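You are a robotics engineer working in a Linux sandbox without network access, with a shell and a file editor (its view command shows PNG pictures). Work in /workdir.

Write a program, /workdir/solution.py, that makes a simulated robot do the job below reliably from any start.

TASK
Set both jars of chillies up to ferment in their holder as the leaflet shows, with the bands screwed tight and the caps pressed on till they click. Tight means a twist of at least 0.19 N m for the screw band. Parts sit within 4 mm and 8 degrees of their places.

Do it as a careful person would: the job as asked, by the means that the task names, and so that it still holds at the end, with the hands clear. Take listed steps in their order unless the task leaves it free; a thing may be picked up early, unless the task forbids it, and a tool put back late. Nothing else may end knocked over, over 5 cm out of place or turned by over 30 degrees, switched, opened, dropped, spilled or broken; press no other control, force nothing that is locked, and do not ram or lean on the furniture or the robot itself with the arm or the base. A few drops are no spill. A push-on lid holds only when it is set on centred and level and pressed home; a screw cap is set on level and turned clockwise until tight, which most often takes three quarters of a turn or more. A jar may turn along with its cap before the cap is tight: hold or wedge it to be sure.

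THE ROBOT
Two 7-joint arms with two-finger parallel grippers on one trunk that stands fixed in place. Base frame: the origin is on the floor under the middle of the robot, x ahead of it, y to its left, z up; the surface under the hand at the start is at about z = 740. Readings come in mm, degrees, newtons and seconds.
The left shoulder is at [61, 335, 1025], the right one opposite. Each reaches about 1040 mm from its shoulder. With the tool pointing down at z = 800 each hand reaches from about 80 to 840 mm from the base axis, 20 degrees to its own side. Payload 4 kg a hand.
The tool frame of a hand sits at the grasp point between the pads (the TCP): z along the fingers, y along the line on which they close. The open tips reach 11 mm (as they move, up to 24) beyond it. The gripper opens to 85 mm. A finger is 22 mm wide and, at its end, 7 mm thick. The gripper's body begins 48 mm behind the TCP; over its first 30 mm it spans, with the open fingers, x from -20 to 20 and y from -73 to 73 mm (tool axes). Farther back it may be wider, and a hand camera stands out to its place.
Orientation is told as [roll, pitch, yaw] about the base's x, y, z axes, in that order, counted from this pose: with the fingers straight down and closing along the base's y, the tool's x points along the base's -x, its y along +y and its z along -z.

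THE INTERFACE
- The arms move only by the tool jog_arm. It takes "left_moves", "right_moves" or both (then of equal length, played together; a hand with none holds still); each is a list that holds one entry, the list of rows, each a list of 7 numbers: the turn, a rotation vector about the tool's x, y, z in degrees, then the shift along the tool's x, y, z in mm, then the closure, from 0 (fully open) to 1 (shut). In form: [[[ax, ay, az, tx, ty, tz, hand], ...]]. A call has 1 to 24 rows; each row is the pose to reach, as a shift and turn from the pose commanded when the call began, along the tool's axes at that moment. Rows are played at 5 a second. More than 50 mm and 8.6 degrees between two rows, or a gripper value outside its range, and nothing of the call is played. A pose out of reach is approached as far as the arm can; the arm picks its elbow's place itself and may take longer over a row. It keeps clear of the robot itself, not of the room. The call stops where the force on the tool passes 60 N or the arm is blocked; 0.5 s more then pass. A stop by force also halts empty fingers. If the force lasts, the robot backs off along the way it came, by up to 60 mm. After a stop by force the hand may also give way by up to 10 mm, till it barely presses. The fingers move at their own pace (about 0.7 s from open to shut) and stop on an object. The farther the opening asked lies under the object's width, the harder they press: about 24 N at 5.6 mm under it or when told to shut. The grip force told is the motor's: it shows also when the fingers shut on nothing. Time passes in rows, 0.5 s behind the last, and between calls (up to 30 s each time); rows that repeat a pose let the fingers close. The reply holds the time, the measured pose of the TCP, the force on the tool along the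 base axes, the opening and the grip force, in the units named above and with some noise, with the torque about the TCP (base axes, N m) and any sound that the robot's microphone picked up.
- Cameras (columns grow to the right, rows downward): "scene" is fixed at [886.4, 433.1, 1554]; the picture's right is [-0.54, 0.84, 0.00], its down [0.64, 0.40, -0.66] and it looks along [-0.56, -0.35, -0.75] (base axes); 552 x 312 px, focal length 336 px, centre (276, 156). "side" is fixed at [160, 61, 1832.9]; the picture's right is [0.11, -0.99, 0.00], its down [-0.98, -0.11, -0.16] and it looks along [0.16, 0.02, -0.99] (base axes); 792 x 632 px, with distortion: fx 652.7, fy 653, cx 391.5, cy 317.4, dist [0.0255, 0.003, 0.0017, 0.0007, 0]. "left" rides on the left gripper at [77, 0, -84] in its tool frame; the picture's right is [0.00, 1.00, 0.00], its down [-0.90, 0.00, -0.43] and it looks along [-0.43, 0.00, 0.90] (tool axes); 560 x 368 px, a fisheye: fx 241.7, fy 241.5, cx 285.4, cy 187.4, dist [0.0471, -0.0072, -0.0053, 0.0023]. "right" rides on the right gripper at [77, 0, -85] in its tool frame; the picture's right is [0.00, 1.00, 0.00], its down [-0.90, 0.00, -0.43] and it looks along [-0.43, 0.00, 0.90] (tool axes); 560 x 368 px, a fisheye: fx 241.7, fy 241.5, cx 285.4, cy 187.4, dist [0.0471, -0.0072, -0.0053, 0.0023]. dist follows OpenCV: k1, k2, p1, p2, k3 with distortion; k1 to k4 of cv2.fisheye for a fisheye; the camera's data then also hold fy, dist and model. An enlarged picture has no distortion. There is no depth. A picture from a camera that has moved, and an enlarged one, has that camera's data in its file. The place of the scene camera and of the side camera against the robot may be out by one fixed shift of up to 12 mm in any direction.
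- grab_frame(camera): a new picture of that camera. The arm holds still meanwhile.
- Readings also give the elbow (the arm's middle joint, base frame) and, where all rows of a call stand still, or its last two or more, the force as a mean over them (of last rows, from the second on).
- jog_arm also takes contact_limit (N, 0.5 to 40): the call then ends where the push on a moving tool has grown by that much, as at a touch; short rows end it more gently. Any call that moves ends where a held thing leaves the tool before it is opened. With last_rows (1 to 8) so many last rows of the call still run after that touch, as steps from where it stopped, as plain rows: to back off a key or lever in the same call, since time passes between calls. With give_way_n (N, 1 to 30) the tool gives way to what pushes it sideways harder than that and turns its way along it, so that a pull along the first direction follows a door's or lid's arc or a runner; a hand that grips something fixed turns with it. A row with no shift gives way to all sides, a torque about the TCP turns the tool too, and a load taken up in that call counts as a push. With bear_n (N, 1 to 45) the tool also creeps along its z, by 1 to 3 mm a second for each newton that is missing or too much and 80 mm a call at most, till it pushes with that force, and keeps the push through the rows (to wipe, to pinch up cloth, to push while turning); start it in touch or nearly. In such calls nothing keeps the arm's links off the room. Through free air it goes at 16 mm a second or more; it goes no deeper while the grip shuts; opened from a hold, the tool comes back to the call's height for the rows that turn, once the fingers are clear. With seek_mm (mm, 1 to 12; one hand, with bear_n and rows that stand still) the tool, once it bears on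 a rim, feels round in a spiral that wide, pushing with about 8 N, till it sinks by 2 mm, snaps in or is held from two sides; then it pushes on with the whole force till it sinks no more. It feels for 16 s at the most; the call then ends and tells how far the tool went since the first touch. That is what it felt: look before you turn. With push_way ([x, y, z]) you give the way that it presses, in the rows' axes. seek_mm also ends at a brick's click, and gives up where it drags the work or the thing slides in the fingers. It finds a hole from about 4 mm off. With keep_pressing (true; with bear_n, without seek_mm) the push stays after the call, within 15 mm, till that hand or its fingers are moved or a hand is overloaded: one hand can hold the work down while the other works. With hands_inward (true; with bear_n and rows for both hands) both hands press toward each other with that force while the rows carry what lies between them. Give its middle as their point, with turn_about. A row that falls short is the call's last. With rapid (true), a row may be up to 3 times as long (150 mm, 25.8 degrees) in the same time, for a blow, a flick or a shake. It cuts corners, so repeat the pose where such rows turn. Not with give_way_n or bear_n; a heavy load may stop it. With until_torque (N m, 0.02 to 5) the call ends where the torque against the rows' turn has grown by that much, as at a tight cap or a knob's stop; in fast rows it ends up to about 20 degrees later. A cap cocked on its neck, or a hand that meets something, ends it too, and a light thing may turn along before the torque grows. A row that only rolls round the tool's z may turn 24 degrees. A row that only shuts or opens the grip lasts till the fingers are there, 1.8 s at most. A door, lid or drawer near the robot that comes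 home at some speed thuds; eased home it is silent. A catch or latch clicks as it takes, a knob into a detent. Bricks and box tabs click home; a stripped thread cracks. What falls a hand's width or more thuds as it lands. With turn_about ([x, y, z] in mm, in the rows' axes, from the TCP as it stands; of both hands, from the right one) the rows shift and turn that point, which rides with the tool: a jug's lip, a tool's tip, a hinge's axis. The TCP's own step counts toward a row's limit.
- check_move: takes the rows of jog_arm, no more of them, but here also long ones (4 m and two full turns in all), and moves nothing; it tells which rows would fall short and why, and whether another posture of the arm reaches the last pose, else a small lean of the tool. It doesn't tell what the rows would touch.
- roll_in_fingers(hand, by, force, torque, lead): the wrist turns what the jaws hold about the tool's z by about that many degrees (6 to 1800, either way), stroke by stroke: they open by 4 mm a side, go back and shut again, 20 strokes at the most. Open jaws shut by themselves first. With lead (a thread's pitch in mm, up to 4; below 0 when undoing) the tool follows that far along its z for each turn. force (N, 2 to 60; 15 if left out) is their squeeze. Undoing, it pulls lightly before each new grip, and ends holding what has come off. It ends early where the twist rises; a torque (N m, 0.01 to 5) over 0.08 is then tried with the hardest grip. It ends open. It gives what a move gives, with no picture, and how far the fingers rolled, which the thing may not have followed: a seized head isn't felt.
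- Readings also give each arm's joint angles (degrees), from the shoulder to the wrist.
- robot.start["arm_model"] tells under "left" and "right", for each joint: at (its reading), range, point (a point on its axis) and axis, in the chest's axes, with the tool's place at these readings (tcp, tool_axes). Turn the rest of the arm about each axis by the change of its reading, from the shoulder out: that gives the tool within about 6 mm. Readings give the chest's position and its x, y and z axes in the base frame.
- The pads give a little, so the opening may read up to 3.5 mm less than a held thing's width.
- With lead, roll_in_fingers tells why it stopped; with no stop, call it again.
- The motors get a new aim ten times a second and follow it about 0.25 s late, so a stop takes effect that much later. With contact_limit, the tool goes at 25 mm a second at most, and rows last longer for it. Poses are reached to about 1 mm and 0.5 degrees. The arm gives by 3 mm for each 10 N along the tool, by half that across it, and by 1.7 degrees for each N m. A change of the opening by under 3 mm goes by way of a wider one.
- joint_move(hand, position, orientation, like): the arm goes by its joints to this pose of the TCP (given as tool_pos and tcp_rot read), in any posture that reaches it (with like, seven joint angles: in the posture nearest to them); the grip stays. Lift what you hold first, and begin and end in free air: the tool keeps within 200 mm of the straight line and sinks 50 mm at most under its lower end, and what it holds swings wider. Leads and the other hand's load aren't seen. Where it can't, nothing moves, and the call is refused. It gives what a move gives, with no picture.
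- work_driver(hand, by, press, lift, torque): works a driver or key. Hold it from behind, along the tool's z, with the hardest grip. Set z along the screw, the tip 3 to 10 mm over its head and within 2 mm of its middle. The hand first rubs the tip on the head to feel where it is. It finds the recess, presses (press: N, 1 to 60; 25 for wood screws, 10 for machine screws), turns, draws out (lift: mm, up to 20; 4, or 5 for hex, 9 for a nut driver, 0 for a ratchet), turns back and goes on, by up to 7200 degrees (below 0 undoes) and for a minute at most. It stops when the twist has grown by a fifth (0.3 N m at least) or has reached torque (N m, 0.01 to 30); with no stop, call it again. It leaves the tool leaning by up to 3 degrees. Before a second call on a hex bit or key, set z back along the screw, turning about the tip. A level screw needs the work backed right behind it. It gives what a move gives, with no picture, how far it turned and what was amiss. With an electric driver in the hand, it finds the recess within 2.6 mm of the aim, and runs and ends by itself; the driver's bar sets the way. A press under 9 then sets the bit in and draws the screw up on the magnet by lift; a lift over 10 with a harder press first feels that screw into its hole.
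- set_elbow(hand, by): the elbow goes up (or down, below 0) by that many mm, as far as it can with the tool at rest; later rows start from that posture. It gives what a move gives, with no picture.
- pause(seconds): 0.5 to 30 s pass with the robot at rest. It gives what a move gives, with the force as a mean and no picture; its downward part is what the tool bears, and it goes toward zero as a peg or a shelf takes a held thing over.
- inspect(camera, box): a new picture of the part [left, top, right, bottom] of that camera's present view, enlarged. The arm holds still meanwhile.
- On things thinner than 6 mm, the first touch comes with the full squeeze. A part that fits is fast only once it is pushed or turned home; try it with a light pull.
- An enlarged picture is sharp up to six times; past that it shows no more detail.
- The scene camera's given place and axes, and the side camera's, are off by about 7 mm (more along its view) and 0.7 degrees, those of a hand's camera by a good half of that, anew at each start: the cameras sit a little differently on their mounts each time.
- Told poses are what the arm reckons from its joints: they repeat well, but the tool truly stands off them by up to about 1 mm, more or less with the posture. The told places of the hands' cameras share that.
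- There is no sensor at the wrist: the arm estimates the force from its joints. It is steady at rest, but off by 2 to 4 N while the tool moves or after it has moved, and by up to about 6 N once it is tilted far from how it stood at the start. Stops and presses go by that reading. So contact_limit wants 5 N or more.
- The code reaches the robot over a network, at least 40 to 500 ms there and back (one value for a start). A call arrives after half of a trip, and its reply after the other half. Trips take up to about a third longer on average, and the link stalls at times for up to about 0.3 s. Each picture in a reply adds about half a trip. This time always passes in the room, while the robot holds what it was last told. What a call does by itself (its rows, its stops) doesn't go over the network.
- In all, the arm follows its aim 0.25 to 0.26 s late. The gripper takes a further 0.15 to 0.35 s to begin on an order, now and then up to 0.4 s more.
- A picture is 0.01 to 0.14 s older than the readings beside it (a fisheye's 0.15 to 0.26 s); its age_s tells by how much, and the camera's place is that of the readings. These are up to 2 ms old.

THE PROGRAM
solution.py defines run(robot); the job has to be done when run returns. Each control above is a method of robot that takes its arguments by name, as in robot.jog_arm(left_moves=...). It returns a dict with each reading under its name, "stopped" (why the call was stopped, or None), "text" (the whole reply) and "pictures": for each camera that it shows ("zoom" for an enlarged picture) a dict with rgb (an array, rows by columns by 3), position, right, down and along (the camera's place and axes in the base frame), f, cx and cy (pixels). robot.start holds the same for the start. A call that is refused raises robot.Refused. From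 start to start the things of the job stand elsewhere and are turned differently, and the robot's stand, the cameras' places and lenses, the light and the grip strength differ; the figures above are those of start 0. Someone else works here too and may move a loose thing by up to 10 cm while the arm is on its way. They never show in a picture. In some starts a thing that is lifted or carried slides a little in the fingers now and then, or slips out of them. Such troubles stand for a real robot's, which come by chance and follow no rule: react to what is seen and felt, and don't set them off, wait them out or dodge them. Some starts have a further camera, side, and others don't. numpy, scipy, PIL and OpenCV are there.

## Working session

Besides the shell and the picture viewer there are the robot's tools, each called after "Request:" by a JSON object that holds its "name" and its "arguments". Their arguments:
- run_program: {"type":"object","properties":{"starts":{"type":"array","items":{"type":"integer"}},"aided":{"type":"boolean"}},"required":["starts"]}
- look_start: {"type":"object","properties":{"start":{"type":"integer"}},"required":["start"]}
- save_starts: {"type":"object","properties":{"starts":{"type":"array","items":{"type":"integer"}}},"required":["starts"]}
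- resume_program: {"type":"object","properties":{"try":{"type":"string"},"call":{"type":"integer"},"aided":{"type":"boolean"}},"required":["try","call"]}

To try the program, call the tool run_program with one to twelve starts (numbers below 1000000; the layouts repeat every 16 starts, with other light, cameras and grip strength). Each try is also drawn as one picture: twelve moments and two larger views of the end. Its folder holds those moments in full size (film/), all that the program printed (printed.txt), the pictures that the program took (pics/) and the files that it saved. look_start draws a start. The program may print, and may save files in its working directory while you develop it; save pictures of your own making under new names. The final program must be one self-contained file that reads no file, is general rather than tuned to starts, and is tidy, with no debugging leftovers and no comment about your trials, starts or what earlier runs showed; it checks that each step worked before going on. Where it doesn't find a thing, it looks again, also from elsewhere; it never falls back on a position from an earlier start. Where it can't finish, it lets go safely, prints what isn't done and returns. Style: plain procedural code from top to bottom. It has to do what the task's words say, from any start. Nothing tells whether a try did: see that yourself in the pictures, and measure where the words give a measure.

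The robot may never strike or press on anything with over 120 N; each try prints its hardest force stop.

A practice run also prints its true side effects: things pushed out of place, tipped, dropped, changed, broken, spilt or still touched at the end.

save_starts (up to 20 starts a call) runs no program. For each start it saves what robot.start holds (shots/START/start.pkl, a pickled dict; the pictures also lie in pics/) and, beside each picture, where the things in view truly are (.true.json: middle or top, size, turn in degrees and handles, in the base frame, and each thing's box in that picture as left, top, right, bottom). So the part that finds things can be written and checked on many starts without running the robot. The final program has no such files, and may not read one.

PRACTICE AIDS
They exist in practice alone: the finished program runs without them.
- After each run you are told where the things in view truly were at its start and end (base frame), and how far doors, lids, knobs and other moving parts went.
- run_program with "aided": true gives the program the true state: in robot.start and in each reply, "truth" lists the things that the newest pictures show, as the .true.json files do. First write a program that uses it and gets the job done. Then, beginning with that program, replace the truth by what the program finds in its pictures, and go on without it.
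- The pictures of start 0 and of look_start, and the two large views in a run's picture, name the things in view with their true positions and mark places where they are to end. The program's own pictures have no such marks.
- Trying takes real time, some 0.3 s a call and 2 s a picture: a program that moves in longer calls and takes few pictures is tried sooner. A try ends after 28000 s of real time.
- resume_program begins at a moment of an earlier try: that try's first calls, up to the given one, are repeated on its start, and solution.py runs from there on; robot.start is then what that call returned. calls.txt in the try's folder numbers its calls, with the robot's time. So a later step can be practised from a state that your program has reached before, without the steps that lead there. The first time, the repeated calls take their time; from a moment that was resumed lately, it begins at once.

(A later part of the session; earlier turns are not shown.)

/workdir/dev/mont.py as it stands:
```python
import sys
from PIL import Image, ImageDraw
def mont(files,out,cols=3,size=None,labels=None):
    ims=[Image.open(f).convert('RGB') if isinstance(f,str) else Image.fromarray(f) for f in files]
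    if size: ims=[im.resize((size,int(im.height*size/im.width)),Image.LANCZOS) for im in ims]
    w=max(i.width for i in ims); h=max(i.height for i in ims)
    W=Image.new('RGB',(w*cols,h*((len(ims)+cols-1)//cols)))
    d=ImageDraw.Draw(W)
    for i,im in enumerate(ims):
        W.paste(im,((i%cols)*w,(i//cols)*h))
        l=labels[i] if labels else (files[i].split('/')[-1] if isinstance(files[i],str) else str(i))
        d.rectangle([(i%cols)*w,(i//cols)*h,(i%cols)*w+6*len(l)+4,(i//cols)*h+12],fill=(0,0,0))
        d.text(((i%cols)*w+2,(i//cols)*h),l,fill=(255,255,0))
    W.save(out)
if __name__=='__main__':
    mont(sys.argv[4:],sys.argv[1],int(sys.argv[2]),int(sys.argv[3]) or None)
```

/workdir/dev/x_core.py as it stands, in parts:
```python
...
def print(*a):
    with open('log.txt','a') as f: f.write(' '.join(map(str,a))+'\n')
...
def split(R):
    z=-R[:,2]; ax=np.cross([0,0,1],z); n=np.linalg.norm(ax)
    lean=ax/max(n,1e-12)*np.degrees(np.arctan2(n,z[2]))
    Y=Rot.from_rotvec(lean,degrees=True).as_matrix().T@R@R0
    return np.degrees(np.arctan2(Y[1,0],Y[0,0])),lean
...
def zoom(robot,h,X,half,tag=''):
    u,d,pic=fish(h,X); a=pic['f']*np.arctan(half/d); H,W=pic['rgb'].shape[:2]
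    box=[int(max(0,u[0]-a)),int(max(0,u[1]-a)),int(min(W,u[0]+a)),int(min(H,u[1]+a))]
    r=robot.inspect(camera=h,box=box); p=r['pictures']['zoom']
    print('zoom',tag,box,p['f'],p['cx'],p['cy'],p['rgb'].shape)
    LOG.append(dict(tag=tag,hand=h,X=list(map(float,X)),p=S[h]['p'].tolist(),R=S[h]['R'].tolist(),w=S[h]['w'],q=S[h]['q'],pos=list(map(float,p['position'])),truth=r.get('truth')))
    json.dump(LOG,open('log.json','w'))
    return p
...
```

View /tmp/m0.png

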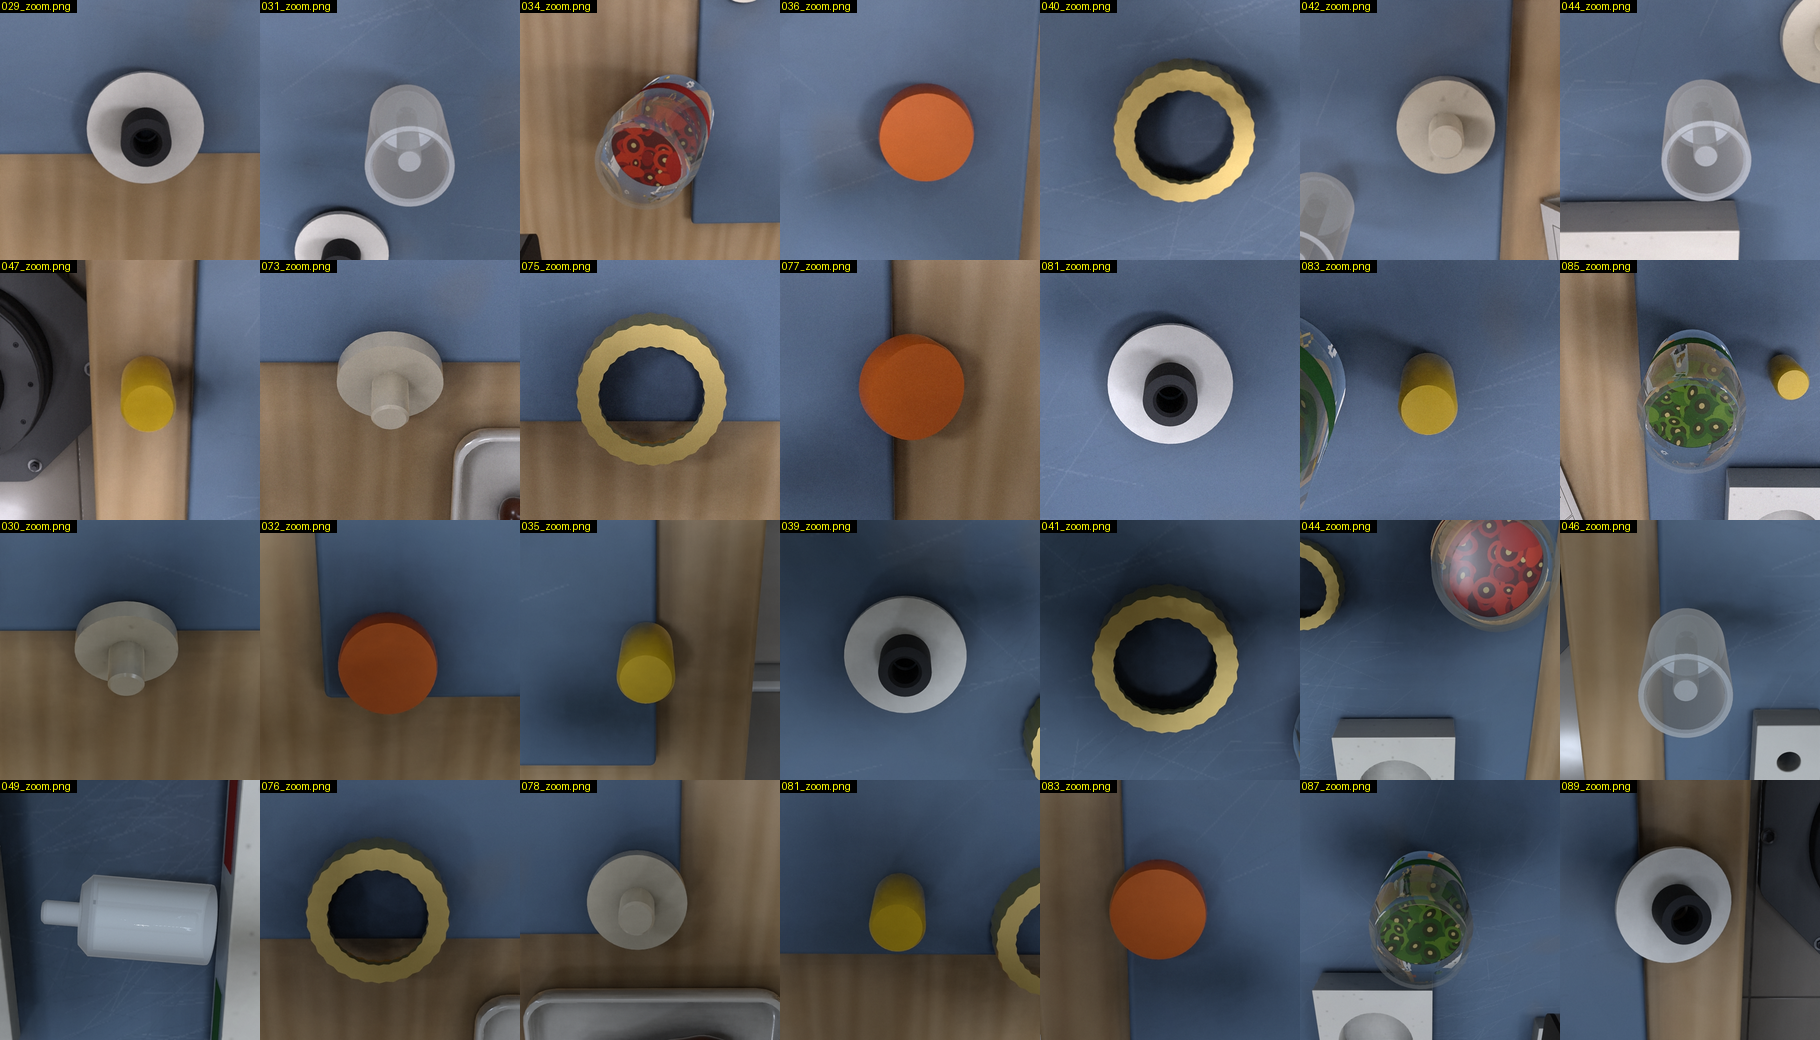

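Request:
{"name": "run_program", "arguments": {"starts": [1,2,7,10,11,13,15], "aided": true}}

```text
start 1: the program ran to its end; ended at 105 s after 73 calls; force stops 0; side effects: none; picture: runs/005_start1/film.png
truly, at the start (base frame, mm): red chilli jar middle [363.0, 358.0, 800.0], turned -66.0 degrees; pickling weight middle [544.0, 380.0, 763.0], turned 59.0 degrees; grommet lid middle [413.0, 102.0, 762.0], turned 111.0 degrees; airlock cup middle [342.0, 201.0, 783.0], turned -3.0 degrees; airlock bell middle [581.0, 147.0, 768.0], turned -137.0 degrees; green chilli jar middle [469.0, -282.0, 800.0], turned 54.0 degrees; pickling weight middle [575.0, -325.0, 763.0], turned -177.0 degrees; grommet lid middle [288.0, -282.0, 754.0], turned 114.0 degrees; airlock cup middle [285.0, -68.0, 773.0], turned -34.0 degrees; airlock bell middle [544.0, -122.0, 768.0], turned -109.0 degrees; screw band middle [507.0, 287.0, 758.0], turned 104.0 degrees; airlock cap middle [305.0, 139.0, 754.0], turned -61.0 degrees; screw band middle [648.0, -308.0, 754.0], turned -79.0 degrees; airlock cap middle [395.0, -198.0, 756.0], turned -56.0 degrees; jar holder middle [520.0, 10.0, 765.0], turned -90.0 degrees; blue prep board middle [470.0, 10.0, 753.0], turned -90.0 degrees
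truly, at the end (base frame, mm): red chilli jar middle [363.0, 358.0, 800.0], turned -66.0 degrees; pickling weight middle [544.0, 380.0, 763.0], turned 59.0 degrees; grommet lid middle [413.0, 102.0, 762.0], turned 111.0 degrees; airlock cup middle [342.0, 201.0, 783.0], turned -3.0 degrees; airlock bell middle [581.0, 147.0, 768.0], turned -137.0 degrees; green chilli jar middle [469.0, -282.0, 800.0], turned 54.0 degrees; pickling weight middle [575.0, -325.0, 763.0], turned -177.0 degrees; grommet lid middle [288.0, -282.0, 754.0], turned 114.0 degrees; airlock cup middle [285.0, -68.0, 773.0], turned -34.0 degrees; airlock bell middle [544.0, -122.0, 768.0], turned -109.0 degrees; screw band middle [507.0, 287.0, 758.0], turned 104.0 degrees; airlock cap middle [305.0, 139.0, 754.0], turned -61.0 degrees; screw band middle [648.0, -308.0, 754.0], turned -79.0 degrees; airlock cap middle [395.0, -198.0, 756.0], turned -56.0 degrees; brown drumette middle [620.0, -438.0, 758.0], turned -176.0 degrees; yellow drumette middle [620.0, -499.0, 759.0], turned -2.0 degrees

start 2: the program ran to its end; ended at 99 s after 73 calls; force stops 0; side effects: none; picture: runs/005_start2/film.png
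truly, at the start (base frame, mm): red chilli jar middle [568.0, 323.0, 800.0], turned 72.0 degrees; pickling weight middle [544.0, 448.0, 761.0], turned -103.0 degrees; grommet lid middle [424.0, 229.0, 762.0], turned -43.0 degrees; airlock cup middle [432.0, 16.0, 783.0], turned -47.0 degrees; airlock bell middle [422.0, 112.0, 768.0], turned 36.0 degrees; green chilli jar middle [512.0, -258.0, 800.0], turned -10.0 degrees; pickling weight middle [595.0, -296.0, 763.0], turned -60.0 degrees; grommet lid middle [302.0, -152.0, 759.0], turned 15.0 degrees; airlock cup middle [377.0, -124.0, 783.0], turned -144.0 degrees; airlock bell middle [342.0, 155.0, 768.0], turned -18.0 degrees; screw band middle [298.0, 61.0, 755.0], turned -15.0 degrees; airlock cap middle [287.0, 323.0, 746.0], turned -46.0 degrees; screw band middle [472.0, -108.0, 758.0], turned -141.0 degrees; airlock cap middle [290.0, -232.0, 746.0], turned -127.0 degrees; jar holder middle [520.0, 60.0, 765.0], turned -90.0 degrees; blue prep board middle [470.0, 60.0, 753.0], turned -90.0 degrees
truly, at the end (base frame, mm): red chilli jar middle [568.0, 323.0, 800.0], turned 72.0 degrees; pickling weight middle [544.0, 448.0, 761.0], turned -103.0 degrees; grommet lid middle [424.0, 229.0, 762.0], turned -43.0 degrees; airlock cup middle [432.0, 16.0, 783.0], turned -47.0 degrees; airlock bell middle [422.0, 112.0, 768.0], turned 36.0 degrees; green chilli jar middle [564.0, -207.0, 800.0], turned -11.0 degrees; pickling weight middle [595.0, -296.0, 763.0], turned -60.0 degrees; grommet lid middle [302.0, -152.0, 759.0], turned 15.0 degrees; airlock cup middle [377.0, -124.0, 783.0], turned -144.0 degrees; airlock bell middle [342.0, 155.0, 768.0], turned -18.0 degrees; screw band middle [298.0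, 61.0, 755.0], turned -15.0 degrees; airlock cap middle [287.0, 323.0, 746.0], turned -46.0 degrees; screw band middle [472.0, -108.0, 758.0], turned -141.0 degrees; airlock cap middle [290.0, -232.0, 746.0], turned -127.0 degrees; brown drumette middle [620.0, -388.0, 758.0], turned -176.0 degrees; yellow drumette middle [620.0, -449.0, 759.0], turned -2.0 degrees

start 7: the program ran to its end; ended at 135 s after 73 calls; force stops 0; side effects: none; picture: runs/005_start7/film.png
truly, at the start (base frame, mm): red chilli jar middle [286.0, 260.0, 795.0], turned 72.0 degrees; pickling weight middle [386.0, 132.0, 763.0], turned 163.0 degrees; grommet lid middle [523.0, 336.0, 762.0], turned 1.0 degrees; airlock cup middle [616.0, 45.0, 783.0], turned -19.0 degrees; airlock bell middle [328.0, -148.0, 768.0], turned -27.0 degrees; green chilli jar middle [546.0, -395.0, 800.0], turned -146.0 degrees; pickling weight middle [429.0, -74.0, 763.0], turned -9.0 degrees; grommet lid middle [574.0, -282.0, 762.0], turned 162.0 degrees; airlock cup middle [313.0, 69.0, 783.0], turned -57.0 degrees; airlock bell middle [312.0, -272.0, 768.0], turned 12.0 degrees; screw band middle [560.0, 243.0, 758.0], turned 116.0 degrees; airlock cap middle [419.0, 287.0, 756.0], turned -154.0 degrees; screw band middle [391.0, -260.0, 758.0], turned -78.0 degrees; airlock cap middle [318.0, -335.0, 756.0], turned -70.0 degrees; jar holder middle [520.0, -40.0, 765.0], turned -90.0 degrees; blue prep board middle [470.0, -40.0, 753.0], turned -90.0 degrees
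truly, at the end (base frame, mm): red chilli jar middle [286.0, 260.0, 795.0], turned 72.0 degrees; pickling weight middle [386.0, 132.0, 763.0], turned 163.0 degrees; grommet lid middle [523.0, 336.0, 762.0], turned 1.0 degrees; airlock cup middle [616.0, 45.0, 783.0], turned -19.0 degrees; airlock bell middle [328.0, -148.0, 768.0], turned -27.0 degrees; green chilli jar middle [546.0, -395.0, 800.0], turned -146.0 degrees; pickling weight middle [429.0, -74.0, 763.0], turned -9.0 degrees; grommet lid middle [574.0, -282.0, 762.0], turned 162.0 degrees; airlock cup middle [313.0, 69.0, 783.0], turned -57.0 degrees; airlock bell middle [312.0, -272.0, 768.0], turned 12.0 degrees; screw band middle [560.0, 243.0, 758.0], turned 116.0 degrees; airlock cap middle [419.0, 287.0, 756.0], turned -154.0 degrees; screw band middle [391.0, -260.0, 758.0], turned -78.0 degrees; airlock cap middle [318.0, -335.0, 756.0], turned -70.0 degrees; brown drumette middle [620.0, -488.0, 758.0], turned -176.0 degrees; yellow drumette middle [620.0, -549.0, 759.0], turned -2.0 degrees

start 10: the program ran to its end; ended at 114 s after 73 calls; force stops 0; side effects: none; picture: runs/005_start10/film.png
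truly, at the start (base frame, mm): red chilli jar middle [580.0, 232.0, 800.0], turned -23.0 degrees; pickling weight middle [663.0, 298.0, 753.0], turned 152.0 degrees; grommet lid middle [419.0, 376.0, 762.0], turned 166.0 degrees; airlock cup middle [303.0, -220.0, 773.0], turned 73.0 degrees; airlock bell middle [490.0, 415.0, 750.0], turned -178.0 degrees; green chilli jar middle [474.0, -368.0, 800.0], turned -18.0 degrees; pickling weight middle [610.0, 62.0, 763.0], turned -42.0 degrees; grommet lid middle [412.0, 26.0, 762.0], turned -95.0 degrees; airlock cup middle [281.0, -143.0, 773.0], turned -180.0 degrees; airlock bell middle [438.0, -211.0, 768.0], turned -171.0 degrees; screw band middle [474.0, 238.0, 758.0], turned -132.0 degrees; airlock cap middle [333.0, 345.0, 756.0], turned 103.0 degrees; screw band middle [381.0, -306.0, 758.0], turned -140.0 degrees; airlock cap middle [299.0, -85.0, 753.0], turned 115.0 degrees; jar holder middle [520.0, 10.0, 765.0], turned -90.0 degrees; blue prep board middle [470.0, 10.0, 753.0], turned -90.0 degrees
truly, at the end (base frame, mm): red chilli jar middle [580.0, 232.0, 800.0], turned -23.0 degrees; pickling weight middle [663.0, 298.0, 753.0], turned 152.0 degrees; grommet lid middle [419.0, 376.0, 762.0], turned 166.0 degrees; airlock cup middle [303.0, -220.0, 773.0], turned 73.0 degrees; airlock bell middle [490.0, 415.0, 750.0], turned -178.0 degrees; green chilli jar middle [474.0, -368.0, 800.0], turned -18.0 degrees; pickling weight middle [610.0, 62.0, 763.0], turned -42.0 degrees; grommet lid middle [412.0, 26.0, 762.0], turned -95.0 degrees; airlock cup middle [281.0, -143.0, 773.0], turned -180.0 degrees; airlock bell middle [438.0, -211.0, 768.0], turned -171.0 degrees; screw band middle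 [474.0, 238.0, 758.0], turned -132.0 degrees; airlock cap middle [333.0, 345.0, 756.0], turned 103.0 degrees; screw band middle [381.0, -306.0, 758.0], turned -140.0 degrees; airlock cap middle [299.0, -85.0, 753.0], turned 115.0 degrees; brown drumette middle [620.0, -438.0, 758.0], turned -176.0 degrees; yellow drumette middle [620.0, -499.0, 759.0], turned -2.0 degrees

start 11: the program ran to its end; ended at 107 s after 73 calls; force stops 0; side effects: none; picture: runs/005_start11/film.png
truly, at the start (base frame, mm): red chilli jar middle [641.0, 248.0, 800.0], turned -136.0 degrees; pickling weight middle [714.0, 334.0, 753.0], turned -62.0 degrees; grommet lid middle [398.0, 368.0, 762.0], turned -63.0 degrees; airlock cup middle [380.0, 113.0, 783.0], turned 47.0 degrees; airlock bell middle [598.0, 424.0, 768.0], turned 156.0 degrees; green chilli jar middle [594.0, -100.0, 800.0], turned 61.0 degrees; pickling weight middle [595.0, -182.0, 763.0], turned -15.0 degrees; grommet lid middle [466.0, 145.0, 762.0], turned -166.0 degrees; airlock cup middle [393.0, 222.0, 783.0], turned -123.0 degrees; airlock bell middle [337.0, -26.0, 750.0], turned 92.0 degrees; screw band middle [540.0, 270.0, 758.0], turned -170.0 degrees; airlock cap middle [528.0, 398.0, 756.0], turned -128.0 degrees; screw band middle [505.0, -280.0, 758.0], turned -69.0 degrees; airlock cap middle [512.0, -205.0, 756.0], turned 7.0 degrees; jar holder middle [570.0, 60.0, 765.0], turned -90.0 degrees; blue prep board middle [520.0, 60.0, 753.0], turned -90.0 degrees
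truly, at the end (base frame, mm): red chilli jar middle [641.0, 248.0, 800.0], turned -136.0 degrees; pickling weight middle [714.0, 334.0, 753.0], turned -62.0 degrees; grommet lid middle [398.0, 368.0, 762.0], turned -63.0 degrees; airlock cup middle [380.0, 113.0, 783.0], turned 47.0 degrees; airlock bell middle [598.0, 424.0, 768.0], turned 156.0 degrees; green chilli jar middle [594.0, -100.0, 800.0], turned 61.0 degrees; pickling weight middle [595.0, -182.0, 763.0], turned -15.0 degrees; grommet lid middle [466.0, 145.0, 762.0], turned -166.0 degrees; airlock cup middle [393.0, 222.0, 783.0], turned -123.0 degrees; airlock bell middle [337.0, -26.0, 750.0], turned 92.0 degrees; screw band middle [540.0, 270.0, 758.0], turned -170.0 degrees; airlock cap middle [528.0, 398.0, 756.0], turned -128.0 degrees; screw band middle [505.0, -280.0, 758.0], turned -69.0 degrees; airlock cap middle [512.0, -205.0, 756.0], turned 7.0 degrees

start 13: the program ran to its end; ended at 120 s after 73 calls; force stops 0; side effects: none; picture: runs/005_start13/film.png
truly, at the start (base frame, mm): red chilli jar middle [532.0, 532.0, 800.0], turned -148.0 degrees; pickling weight middle [615.0, 308.0, 763.0], turned -173.0 degrees; grommet lid middle [650.0, 433.0, 757.0], turned 61.0 degrees; airlock cup middle [400.0, 141.0, 783.0], turned 31.0 degrees; airlock bell middle [608.0, 181.0, 768.0], turned 173.0 degrees; green chilli jar middle [367.0, -175.0, 800.0], turned 74.0 degrees; pickling weight middle [663.0, -100.0, 753.0], turned 77.0 degrees; grommet lid middle [440.0, -10.0, 762.0], turned 95.0 degrees; airlock cup middle [360.0, -54.0, 783.0], turned 131.0 degrees; airlock bell middle [533.0, -193.0, 768.0], turned -118.0 degrees; screw band middle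 [398.0, 446.0, 758.0], turned 116.0 degrees; airlock cap middle [312.0, 302.0, 756.0], turned -78.0 degrees; screw band middle [296.0, 130.0, 755.0], turned -159.0 degrees; airlock cap middle [319.0, 48.0, 756.0], turned -153.0 degrees; jar holder middle [520.0, 160.0, 765.0], turned -90.0 degrees; blue prep board middle [470.0, 160.0, 753.0], turned -90.0 degrees
truly, at the end (base frame, mm): red chilli jar middle [532.0, 532.0, 800.0], turned -148.0 degrees; pickling weight middle [615.0, 308.0, 763.0], turned -173.0 degrees; grommet lid middle [650.0, 433.0, 757.0], turned 61.0 degrees; airlock cup middle [400.0, 141.0, 783.0], turned 31.0 degrees; airlock bell middle [608.0, 181.0, 768.0], turned 173.0 degrees; green chilli jar middle [367.0, -175.0, 800.0], turned 74.0 degrees; pickling weight middle [663.0, -100.0, 753.0], turned 77.0 degrees; grommet lid middle [440.0, -10.0, 762.0], turned 95.0 degrees; airlock cup middle [360.0, -54.0, 783.0], turned 131.0 degrees; airlock bell middle [533.0, -193.0, 768.0], turned -118.0 degrees; screw band middle [398.0, 446.0, 758.0], turned 116.0 degrees; airlock cap middle [312.0, 302.0, 756.0], turned -78.0 degrees; screw band middle [296.0, 130.0, 755.0], turned -159.0 degrees; airlock cap middle [319.0, 48.0, 756.0], turned -153.0 degrees; brown drumette middle [620.0, -288.0, 758.0], turned -176.0 degrees; yellow drumette middle [620.0, -349.0, 759.0], turned -2.0 degrees

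start 15: the program ran to its end; ended at 118 s after 73 calls; force stops 0; side effects: none; picture: runs/005_start15/film.png
truly, at the start (base frame, mm): red chilli jar middle [429.0, 246.0, 800.0], turned 136.0 degrees; pickling weight middle [409.0, 414.0, 763.0], turned 77.0 degrees; grommet lid middle [467.0, 22.0, 762.0], turned -45.0 degrees; airlock cup middle [622.0, -36.0, 783.0], turned -147.0 degrees; airlock bell middle [670.0, 285.0, 768.0], turned -5.0 degrees; green chilli jar middle [541.0, -249.0, 800.0], turned 94.0 degrees; pickling weight middle [559.0, -135.0, 763.0], turned -157.0 degrees; grommet lid middle [351.0, 102.0, 759.0], turned 94.0 degrees; airlock cup middle [457.0, 105.0, 783.0], turned -132.0 degrees; airlock bell middle [328.0, -115.0, 758.0], turned 27.0 degrees; screw band middle [710.0, 418.0, 748.0], turned 7.0 degrees; airlock cap middle [518.0, 373.0, 756.0], turned -106.0 degrees; screw band middle [372.0, -200.0, 758.0], turned -14.0 degrees; airlock cap middle [362.0, -28.0, 756.0], turned 80.0 degrees; jar holder middle [570.0, 110.0, 765.0], turned -90.0 degrees; blue prep board middle [520.0, 110.0, 753.0], turned -90.0 degrees
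truly, at the end (base frame, mm): red chilli jar middle [429.0, 246.0, 800.0], turned 136.0 degrees; pickling weight middle [409.0, 414.0, 763.0], turned 77.0 degrees; grommet lid middle [467.0, 22.0, 762.0], turned -45.0 degrees; airlock cup middle [622.0, -36.0, 783.0], turned -147.0 degrees; airlock bell middle [670.0, 285.0, 768.0], turned -5.0 degrees; green chilli jar middle [541.0, -249.0, 800.0], turned 94.0 degrees; pickling weight middle [559.0, -135.0, 763.0], turned -157.0 degrees; grommet lid middle [351.0, 102.0, 759.0], turned 94.0 degrees; airlock cup middle [457.0, 105.0, 783.0], turned -132.0 degrees; airlock bell middle [328.0, -115.0, 758.0], turned 27.0 degrees; screw band middle [710.0, 418.0, 748.0], turned 7.0 degrees; airlock cap middle [518.0, 373.0, 756.0], turned -106.0 degrees; screw band middle [372.0, -200.0, 758.0], turned -14.0 degrees; airlock cap middle [362.0, -28.0, 756.0], turned 80.0 degrees
```

```bash
cd /workdir; cat > dev/v0.py <<'EOF'
import numpy as np, cv2, json, glob
from scipy.spatial.transform import Rotation
from scipy.optimize import least_squares
UP=np.array([0,0,1.])
def turn(v): return Rotation.from_rotvec(v,degrees=True).as_matrix()
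def unit(v): return v/np.maximum(np.linalg.norm(v,axis=-1,keepdims=True),1e-12)
def load(f):
    j=json.load(open(f[:-4]+'.json')); rgb=cv2.imread(f)[:,:,::-1].copy()
    axes=np.array([j['right'],j['down'],j['along']]); u,_,vt=np.linalg.svd(axes)
    return dict(rgb=rgb,img=cv2.GaussianBlur(rgb.astype(np.float32),(0,0),0.8),eye=np.array(j['position']),axes=u@vt,f=j['f'],c=np.array([j['cx'],j['cy']])-.5,file=f)
def corrected(pic,m):
    return {**pic,'eye':pic['eye']+m[:3]@pic['axes'],'axes':turn(m[3:6])@pic['axes']}
def project(pic,P):
    c=(P-pic['eye'])@pic['axes'].T
    return c[...,:2]/np.maximum(c[...,2:],1)*pic['f']+pic['c']
def sample(img,uv):
    uv=uv.astype(np.float32)
    return cv2.remap(img,uv[...,0],uv[...,1],cv2.INTER_LINEAR,borderMode=cv2.BORDER_REPLICATE)
def find_edges(pic,P,T,reach):
    uv=project(pic,P); t=unit(project(pic,P+.1*T)-uv); n=t[:,::-1]*[1,-1]
    step=.5 if reach<6 else 1.
    s=np.arange(-reach-1,reach+1.01,step)
    line=uv[:,None]+s[:,None]*n[:,None]
    prof=sum(sample(pic['img'],line+a*t[:,None]) for a in (-1.5,0,1.5))/3
    g=np.linalg.norm(prof[:,2:]-prof[:,:-2],axis=2)/(2*step); s=s[1:-1]
    peak=np.zeros_like(g); peak[:,1:-1]=g[:,1:-1]*(g[:,1:-1]>=g[:,2:])*(g[:,1:-1]>=g[:,:-2])
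    k=np.clip(np.argmax(np.sqrt(peak)*np.exp(-.7*(s/reach)**2),axis=1),1,len(s)-2); i=np.arange(len(k))
    a,b,c=g[i,k-1],g[i,k],g[i,k+1]
    off=s[k]+step*np.clip(.5*(a-c)/np.minimum(a-2*b+c,-1e-6),-1,1)
    H,W=pic['img'].shape[:2]
    w=np.clip((peak[i,k]-1)/4,0,1)*(uv.min(1)>3)*(uv[:,0]<W-4)*(uv[:,1]<H-4)
    return uv+off[:,None]*n,n,w
def dataset(d):
    L=json.load(open(d+'/log.json')); F=sorted(glob.glob(d+'/pics/*zoom.png'))
    for l,f in zip(L,F): l['file']=f
    return L
def circle(r,z,n):
    a=(np.arange(n)+.5)*2*np.pi/n
    return np.c_[r*np.cos(a),r*np.sin(a),np.full(n,z)],np.c_[-np.sin(a),np.cos(a),np.zeros(n)]
def holder_outline(d=(45,105,55,30)):
    P=[];T=[]
    for s in (-1,1):
        p,t=circle(d[3],0,48); P.append(p+[0,s*d[2],0]); T.append(t)
        a=np.linspace(-.95,.95,36); P.append(np.c_[a*0+s*d[0],a*d[1],a*0]); T.append(np.tile([0,1.,0],(36,1)))
        a=np.linspace(-.9,.9,18); P.append(np.c_[a*d[0],a*0+s*d[1],a*0]); T.append(np.tile([1.,0,0],(18,1)))
    return np.vstack(P),np.vstack(T)
def calibrate(pics,pose,dims=np.array([45,105,55,30.]),free=False):
    x=np.r_[np.zeros(6),pose,dims]
    def pts(x):
        Q,T=holder_outline(x[10:14]); R=turn([0,0,x[9]]); return Q@R.T+x[6:9],T@R.T
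    for reach in (20,12,6,3,2):
        P,T=pts(x); E=[find_edges(corrected(p,x),P,T,reach) for p in pics]
        def res(x):
            P,_=pts(x)
            return np.concatenate([w*((project(corrected(p,x),P)-e)*n).sum(1) for p,(e,n,w) in zip(pics,E)]+[x[:3]*.02,x[3:6]*.2,(x[10:]-dims)*([30,30,0,0] if free else 30)])
        r=least_squares(res,x,loss='cauchy',f_scale=max(1,reach/3)); x=r.x
    return x,[np.median(np.abs(a)).round(2) for a in r.fun[:-10].reshape(len(pics),-1)]
EOF
cat > dev/t_cal.py <<'EOF'
import sys,pickle,time; sys.path.insert(0,'dev')
from v0 import *
np.set_printoptions(precision=2,suppress=True,linewidth=200)
C={}
for d in sorted(glob.glob('runs/00[45]_start*')):
    L=dataset(d)
    for h in ('left','right'):
        ls=[l for l in L if l['tag']=='calib' and l['hand']==h]; pics=[load(l['file']) for l in ls]
        X=np.array(ls[0]['X']); t=time.time()
        x,m=calibrate(pics,np.r_[X,0],free=True)
        C[d,h]=x
        print(d[-7:],h[0],x[:6],x[6:10]-np.r_[X,0],x[12:],np.array(m),'%.1f'%(time.time()-t))
pickle.dump(C,open('dev/cal.pkl','wb'))
EOF
python3 dev/t_cal.py
```

```text
_start0 l [-1.66 -2.91 -9.3  -0.52 -0.23  0.51] [-1.46  0.02 -0.96  0.76] [54.99 29.85] [0.24 0.71 0.27 0.49 0.36 0.12] 0.5
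_start0 r [ 1.47 -0.37  0.8  -0.29  0.66 -0.99] [ 0.69 -1.44  2.76 -1.25] [55.02 29.95] [0.43 0.21 0.26 0.33 0.22 0.35] 0.2
start12 l [ 1.89 -2.04 -0.17 -0.28 -0.   -0.27] [-0.62 -0.63 -0.36 -0.1 ] [55.06 29.99] [0.12 0.15 0.15 0.2  0.13 0.17] 0.2
start12 r [ 5.78  1.64 -5.83 -0.04  0.05  1.02] [ 0.22 -0.57  0.64  0.81] [55.02 29.98] [0.44 0.31 0.27 0.16 0.16 0.29] 0.2
_start3 l [-2.49  0.17 -6.73 -0.39  1.11 -2.14] [ 0.34  0.18 -5.25 -1.77] [54.45 29.61] [0.26 0.8  0.17 0.98 0.28 0.42] 0.3
_start3 r [ 3.93  2.89  2.65 -0.38  1.29 -3.14] [ 0.03 -0.15  2.74 -3.48] [55.05 30.01] [0.21 0.48 0.46 0.44 0.47 0.42] 0.2
_start1 l [-2.85 -0.48 -3.63 -0.04 -0.03 -3.3 ] [ 2.08 -0.82  1.87 -2.84] [55.24 30.  ] [0.47 0.39 0.48 0.68 0.69 0.19] 0.3
_start1 r [-3.79 -0.96  6.24  0.29  0.06 -0.2 ] [ 1.13 -0.05 -0.1  -0.09] [55.04 29.93] [0.21 0.36 0.11 0.28 1.25 0.38] 0.2
start10 l [ 4.76 -2.11  4.99  0.36  0.09 -0.49] [ 1.01  0.89 -2.16 -0.51] [55.31 30.09] [0.3  0.98 0.36 0.29 0.4  0.33] 0.2
start10 r [ 2.28  0.03  4.07  0.44 -0.16  0.99] [-0.39  0.1   1.21  0.74] [55.05 29.99] [0.27 0.19 0.18 0.21 0.24 0.28] 0.2
start11 l [ 0.37  2.08  4.95 -0.31  0.55 -2.6 ] [ 0.39 -0.51 -3.47 -2.78] [55.05 29.97] [0.38 0.23 0.62 0.4  0.55 0.24] 0.2
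start11 r [ 1.78 -5.58 -0.74  0.52 -0.03  0.37] [-0.21  0.35 -2.37  0.48] [55.01 29.86] [0.23 0.27 0.2  0.26 0.22 0.33] 0.3
start13 l [-3.13 -2.43 -2.25 -0.26 -0.11  0.91] [-0.97  0.25 -0.87  0.55] [55.04 29.95] [0.25 0.36 0.22 0.24 0.23 0.57] 0.2
start13 r [-2.37  2.87 -6.92  0.19 -0.56  0.96] [-0.24 -0.54 -0.02  0.9 ] [55.36 30.17] [0.21 0.19 0.41 0.37 0.34 0.46] 0.3
start15 l [ 2.17 -4.36 -5.8  -0.28  0.31  0.13] [ 0.6  -0.39  0.15  0.47] [55.03 29.97] [0.19 0.25 0.4  0.24 0.19 0.13] 0.2
start15 r [ 2.31 -4.07  3.87 -0.08  0.66 -1.08] [-0.84  0.17  0.69 -0.66] [55.   29.92] [0.34 0.34 0.27 0.44 0.2  0.16] 0.2
_start2 l [ 1.73 -4.17 -9.05  0.08  0.   -0.35] [ 1.17  0.2   1.23 -0.25] [55.01 29.83] [0.45 0.55 0.39 0.15 0.29 0.31] 0.2
_start2 r [-0.63 -1.28  4.21  0.1   0.07  0.43] [ 0.8   0.05 -3.12  0.08] [55.08 29.93] [0.75 0.21 0.16 0.35 0.2  0.27] 0.3
_start7 l [ 1.23  1.1  -3.33  0.37 -0.06  0.21] [-0.29  1.94 -1.14  0.39] [54.99 29.93] [0.29 0.33 0.1  0.3  0.33 0.19] 0.2
_start7 r [-1.12 -1.12 -8.5  -0.07 -0.07  0.68] [0.02 0.85 0.86 1.1 ] [54.99 29.92] [0.22 0.15 0.35 0.47 0.34 0.08] 0.2
```

```bash
cd /workdir; python3 - <<'EOF'
s=open('dev/v0.py').read()
s=s.replace("""            return np.concatenate([w*((project(corrected(p,x),P)-e)*n).sum(1) for p,(e,n,w) in zip(pics,E)]+[x[:3]*.02,x[3:6]*.2,(x[10:]-dims)*([30,30,0,0] if free else 30)])
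        r=least_squares(res,x,loss='cauchy',f_scale=max(1,reach/3)); x=r.x
    return x,[np.median(np.abs(a)).round(2) for a in r.fun[:-10].reshape(len(pics),-1)]""",
"""            r=np.concatenate([w*((project(corrected(p,x),P)-e)*n).sum(1) for p,(e,n,w) in zip(pics,E)]); c=max(1,reach/3)
            return np.concatenate([np.sign(r)*c*np.sqrt(np.log1p((r/c)**2)),x[:3]*2,x[3:6]*20,(x[10:]-dims)*300,[(x[8]-780)*30,x[9]*100]])
        r=least_squares(res,x); x=r.x
    return x,[np.median(np.abs(a)).round(2) for a in r.fun[:-12].reshape(len(pics),-1)]""")
s+='''
def frame(axis):
    ax=np.cross(UP,axis); n=np.linalg.norm(ax)
    return turn(ax/max(n,1e-12)*np.degrees(np.arctan2(n,axis[2]))) if n>1e-9 or axis[2]>0 else turn([180,0,0])
def outline(shape,eye,n=48):
    """eye in local frame -> points, tangents, group"""
    P=[];T=[];G=[]
    for g,(r,z) in enumerate(shape['rings']):
        p,t=circle(r,z,max(16,int(n*r/20))); P.append(p);T.append(t);G+= [g]*len(p)
    d=np.hypot(*eye[:2]); b=np.arctan2(eye[1],eye[0])
    for g,(r,z0,z1) in enumerate(shape['walls']):
        if d>r*1.05:
            z=np.linspace(z0,z1,max(2,int((z1-z0)*n/125))+2)[1:-1]
            for s in (-1,1):
                a=b+s*np.arccos(r/d); P.append(np.c_[z*0+r*np.cos(a),z*0+r*np.sin(a),z]); T.append(np.tile(UP,(len(z),1))); G+=[100+g]*len(z)
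    P=np.vstack(P);T=np.vstack(T);G=np.array(G)
    ray=P[:,None]+unit(eye-P)[:,None]*np.r_[np.arange(.8,6,.5),np.arange(6,70,1.5)][:,None]
    rr=np.hypot(ray[...,0],ray[...,1]); zz=ray[...,2]; hid=np.zeros(len(P),bool)
    for r0,r1,z0,z1 in shape['solids']:
        hid|=((rr>r0+.1*(r0>0))&(rr<r1-.1)&(zz>z0+.1)&(zz<z1-.1)).any(1)
    return P[~hid],T[~hid],G[~hid]
def draw(pic,shape,pos,axis,im=None,col=(0,255,0)):
    R=frame(axis); Q,T,G=outline(shape,(pic['eye']-pos)@R); uv=project(pic,Q@R.T+pos)
    im=pic['rgb'].copy() if im is None else im
    for u in uv: cv2.circle(im,tuple((u*16).round().astype(int)),14,col,-1,cv2.LINE_AA,4)
    return im
def fit(pics,shape,pos,axis,reaches=(16,10,6,3,2),upright=0.):
    pos=np.array(pos,float); axis=np.array(axis,float)
    for reach in reaches:
        R=frame(axis); D=[]
        for p in pics:
            Q,T,G=outline(shape,(p['eye']-pos)@R); D.append((p,Q,*find_edges(p,Q@R.T+pos,T@R.T,reach)))
        def res(x):
            M=R@turn([x[3],x[4],0]); c=max(.7,reach/4)
            r=np.concatenate([w*((project(p,Q@M.T+pos+x[:3])-e)*n).sum(1) for p,Q,e,n,w in D])
            return np.r_[np.sign(r)*c*np.sqrt(np.log1p((r/c)**2)),x*.05,M[:2,2]*upright]
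        x=least_squares(res,np.zeros(5),max_nfev=15).x
        pos=pos+x[:3]; axis=(R@turn([x[3],x[4],0]))[:,2]
    return pos,axis
'''
open('dev/v0.py','w').write(s)
EOF
python3 dev/t_cal.py | cut -c1-100 | head -6
cat > dev/t_dim0.py <<'EOF'
import sys,pickle,time; sys.path.insert(0,'dev')
from v0 import *
from mont import mont
np.set_printoptions(precision=2,suppress=True,linewidth=200)
C=pickle.load(open('dev/cal.pkl','rb'))
m=C['runs/004_start0','right']
# draw a (r,z) grid in the plane through the axis facing the camera, to read off profiles
def grid(f,pos,rm,zm,sc=9):
    p=corrected(load(f),m); pos=np.array(pos,float)
    side=unit(np.cross(UP,p['eye']-pos))
    r,z=np.meshgrid(np.arange(-rm,rm,1/sc),np.arange(zm,-15,-1/sc))
    im=sample(p['rgb'],project(p,pos+r[...,None]*side+z[...,None]*UP))
    for k in range(0,zm,5): cv2.line(im,(0,int((zm-k)*sc)),(im.shape[1],int((zm-k)*sc)),(255,0,0) if k%10==0 else (255,255,0),1)
    for k in range(-rm,rm,5): cv2.line(im,(int((k+rm)*sc),0),(int((k+rm)*sc),im.shape[0]),(255,0,0) if k%10==0 else (255,255,0),1)
    return im
P='runs/003_start0/pics/'
mont([grid(P+'011_zoom.png',[291,38,750],20,80),grid(P+'025_zoom.png',[302,-276,750],30,40),grid(P+'030_zoom.png',[547,-173,750],40,120,6.3)],'/tmp/m0.png',3)
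EOF
python3 dev/t_dim0.py
```

```text
_start0 l [-1.13 -3.39 -9.62 -0.35 -0.08 -0.18] [-1.47 -0.18 -0.05  0.01] [55. 30.] [0.31 0.62 0.4  
_start0 r [-0.63 -1.8   3.   -0.18  0.03  0.04] [ 0.56 -1.5   0.04 -0.  ] [55. 30.] [0.68 0.46 0.33 
start12 l [ 1.86 -2.09 -0.46 -0.25 -0.02 -0.14] [-0.63 -0.63 -0.01  0.01] [55. 30.] [0.12 0.16 0.15 
start12 r [ 5.21  1.37 -5.14 -0.02  0.03  0.12] [ 0.24 -0.56 -0.   -0.  ] [55. 30.] [0.48 0.38 0.41 
_start3 l [ -4.16   0.23 -12.27   0.01   0.59  -0.05] [ 0.07 -0.03 -0.06  0.  ] [55. 30.] [0.78 0.65
_start3 r [ 0.53  0.44  5.11 -0.06  0.07  0.08] [ 0.16 -0.31  0.06 -0.  ] [55. 30.] [0.22 0.29 0.48 
```

View /tmp/m0.png

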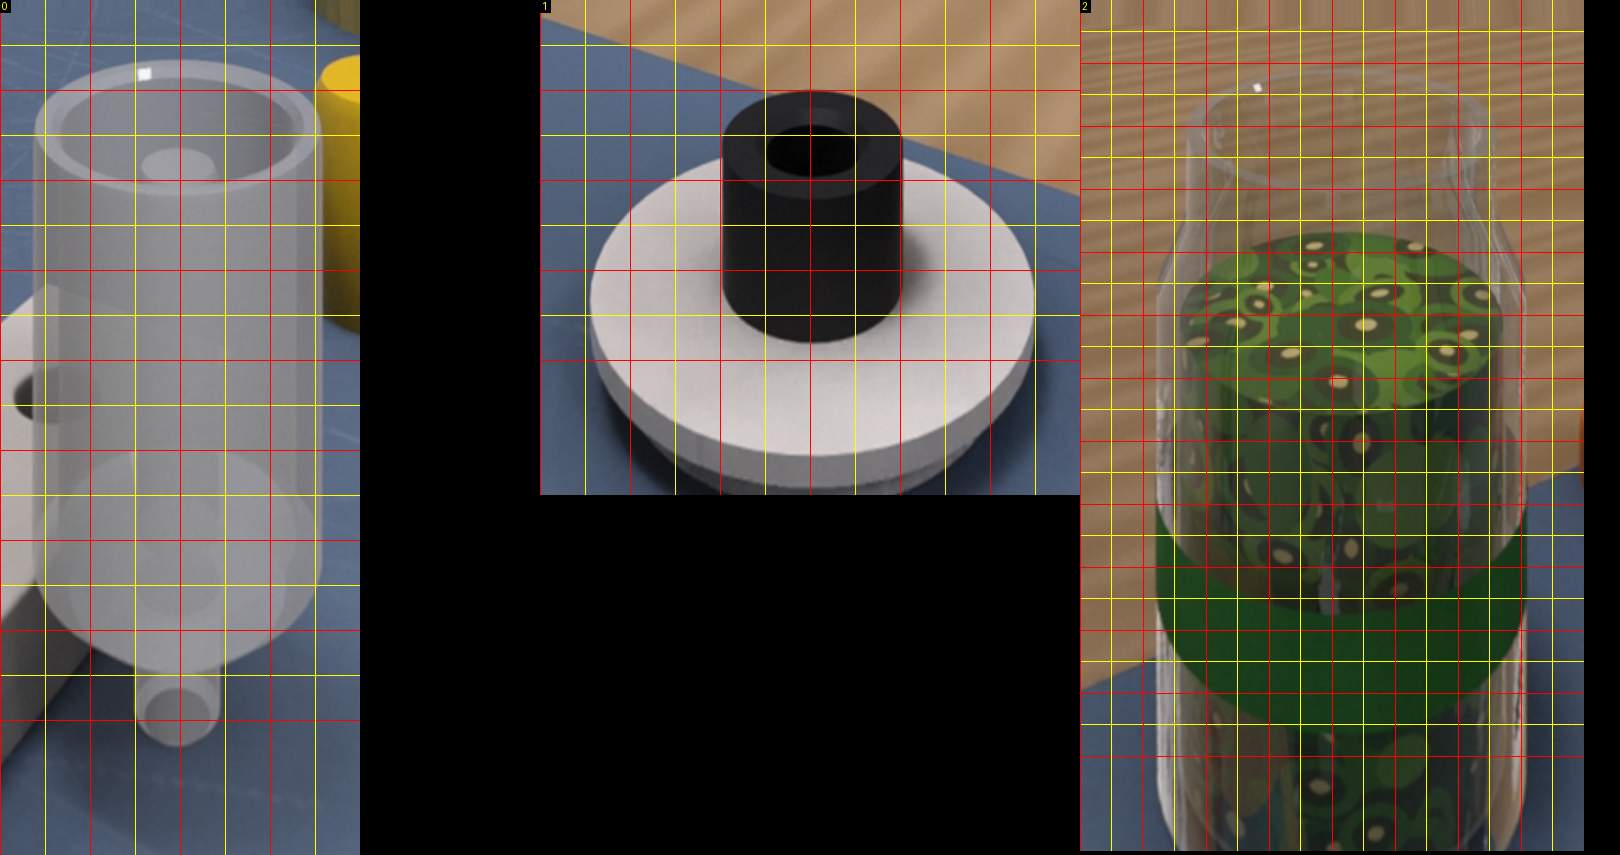

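```bash
cd /workdir; cat > dev/t_dim.py <<'EOF'
import sys,pickle,time; sys.path.insert(0,'dev')
from v0 import *
from mont import mont
np.set_printoptions(precision=2,suppress=True,linewidth=200)
C=pickle.load(open('dev/cal.pkl','rb'))
SH={
'cup':dict(rings=[(16,66),(14,66),(4,61)],walls=[(16,17,66)],solids=[(13.2,16,17,66)],h=66),
'bell':dict(rings=[(9.7,36),(11,1.5)],walls=[(11,2,33)],solids=[(0,11,1.5,33.5),(0,9.7,0,36)],h=36),
'band':dict(rings=[(28.2,16),(20.2,16),(28.2,0)],walls=[],solids=[(20.2,28.2,0,16)],h=16),
'lid':dict(rings=[(24.5,9),(24.5,5),(10,24),(10,9)],walls=[(10,9,24)],solids=[(0,24.5,5,9),(0,10,9,24)],h=24),
'weight':dict(rings=[(20.5,8),(20.5,0),(6.2,26),(7,8)],walls=[(7,8,25)],solids=[(0,20.5,0,8),(0,7,8,25)],h=26),
'cap':dict(rings=[(19.5,12),(19.5,0)],walls=[],solids=[(0,19.5,0,12)],h=12),
'jar':dict(rings=[(29.3,46),(29.3,28),(25.5,68),(24,100),(21.5,100)],walls=[(29.3,28,46)],solids=[(0,29.3,28,46),(0,25.5,4,68)],h=100),
}
def kind(n): return n.split()[-1]
def truth(d):
    return json.load(open(f"shots/{d.split('start')[1]}/pics/000_side.true.json"))['things']
I={k:[] for k in SH}
for d in sorted(glob.glob('runs/00[45]_start*')):
    for l in dataset(d):
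        k=kind(l['tag'])
        if k in SH:
            t=[t for t in truth(d) if t['centre']==l['X']][0]
            if t['tilt']==0: I[k].append([[corrected(load(l['file']),C[d,l['hand']])],np.r_[l['X'][:2],t['foot_top_z'][0]]])
m=C['runs/004_start0','right']; P='runs/003_start0/pics/'
for k,fs,X in [('cup',['006','011'],[291,38,750]),('bell',['016'],[302,-46,750]),('band',['021'],[341,-168,750]),('lid',['025'],[302,-276,750]),('jar',['030'],[547,-173,750])]:
    for f in fs:
        for rep in range(3): I[k].append([[corrected(load(P+f+'_zoom.png'),m)],np.array(X,float)])
out=[]
for k in sys.argv[1:]:
    sh=SH[k]; inst=I[k]; x0=[i[1].copy() for i in inst]
    for it,reach in enumerate((8,5,3,2,2)):
        D=[]
        for i in inst:
            i[1],_=fit(i[0],sh,i[1],UP,(16,10,6) if it==0 else (reach,),upright=1e4)
            p=i[0][0]; Q,T,G=outline(sh,p['eye']-i[1]); D.append((p,Q,G,*find_edges(p,Q+i[1],T,reach)))
        nr=len(sh['rings']); nw=len(sh['walls'])
        def res(x):
            out=[]; dd=x[:2*nr].reshape(nr,2); dw=x[2*nr:2*nr+nw]; dp=x[2*nr+nw:].reshape(-1,3)
            for j,(p,Q,G,e,n,w) in enumerate(D):
                ring=G<100; dr=np.where(ring,dd[np.minimum(G,nr-1),0],np.r_[dw,0][np.clip(G-100,0,nw)]); dz=np.where(ring,dd[np.minimum(G,nr-1),1],0)
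                Q2=Q+np.c_[unit(Q[:,:2])*dr[:,None],dz]
                r=w*((project(p,Q2+inst[j][1]+dp[j])-e)*n).sum(1); c=max(.7,reach/4)
                out+=[np.sign(r)*c*np.sqrt(np.log1p((r/c)**2)),[(inst[j][1][2]+dp[j,2]-x0[j][2])*2]]
            top=[(z+dd[g,1]-sh['h'])*300 for g,(r,z) in enumerate(sh['rings']) if abs(z-sh['h'])<.2]
            return np.concatenate(out+[top,x*.1])
        x=least_squares(res,np.zeros(2*nr+nw+3*len(inst)),max_nfev=6).x
        sh['rings']=[(round(r+x[2*g],2),round(z+x[2*g+1],2)) for g,(r,z) in enumerate(sh['rings'])]
        sh['walls']=[(round(r+x[2*nr+g],2),a,b) for g,(r,a,b) in enumerate(sh['walls'])]
        for j,i in enumerate(inst): i[1]=i[1]+x[2*nr+nw+3*j:][:3]
    E=np.array([i[1]-a for i,a in zip(inst,x0)])
    print(k,np.array(sh['rings']).tolist(),np.array(sh['walls']).tolist(),'err mean',np.median(E,0),'mad',1.48*np.median(abs(E-np.median(E,0)),0),len(E))
    out+=[draw(i[0][0],sh,i[1],UP)[90:500,90:500] for i in (inst[1],inst[-1])]
mont(out,'/tmp/m0.png',5,360)
EOF
python3 dev/t_dim.py cup bell band lid weight cap jar
```

```text
cup [[15.87, 66.0], [14.01, 66.0], [4.05, 60.97]] [[16.09, 17.0, 66.0]] err mean [0.42 0.17 0.13] mad [0.72 1.02 0.28] 25
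bell [[9.6, 36.0], [10.43, -0.87]] [[10.87, 2.0, 33.0]] err mean [ 0.44 -0.04  0.03] mad [1.4  0.78 0.26] 20
band [[27.84, 16.0], [19.78, 16.0], [28.42, -0.39]] [] err mean [ 0.01 -0.23 -0.03] mad [0.5  0.9  0.36] 20
lid [[24.36, 9.01], [24.32, 5.91], [10.01, 24.0], [10.0, 9.04]] [[10.0, 9.0, 24.0]] err mean [-0.09 -0.01  0.13] mad [0.36 1.21 0.38] 18
weight [[20.56, 9.01], [20.52, 1.39], [6.01, 26.0], [7.05, 9.15]] [[7.05, 8.0, 25.0]] err mean [0.07 0.02 0.11] mad [0.37 0.88 0.4 ] 16
cap [[18.91, 12.0], [19.63, -0.36]] [] err mean [ 0.03 -0.06  0.04] mad [0.81 0.76 0.35] 17
jar [[29.22, 45.97], [29.13, 29.88], [25.43, 70.23], [24.51, 100.0], [21.47, 100.0]] [[29.01, 28.0, 46.0]] err mean [ 0.17 -0.29  0.17] mad [0.43 0.74 0.45] 21
```

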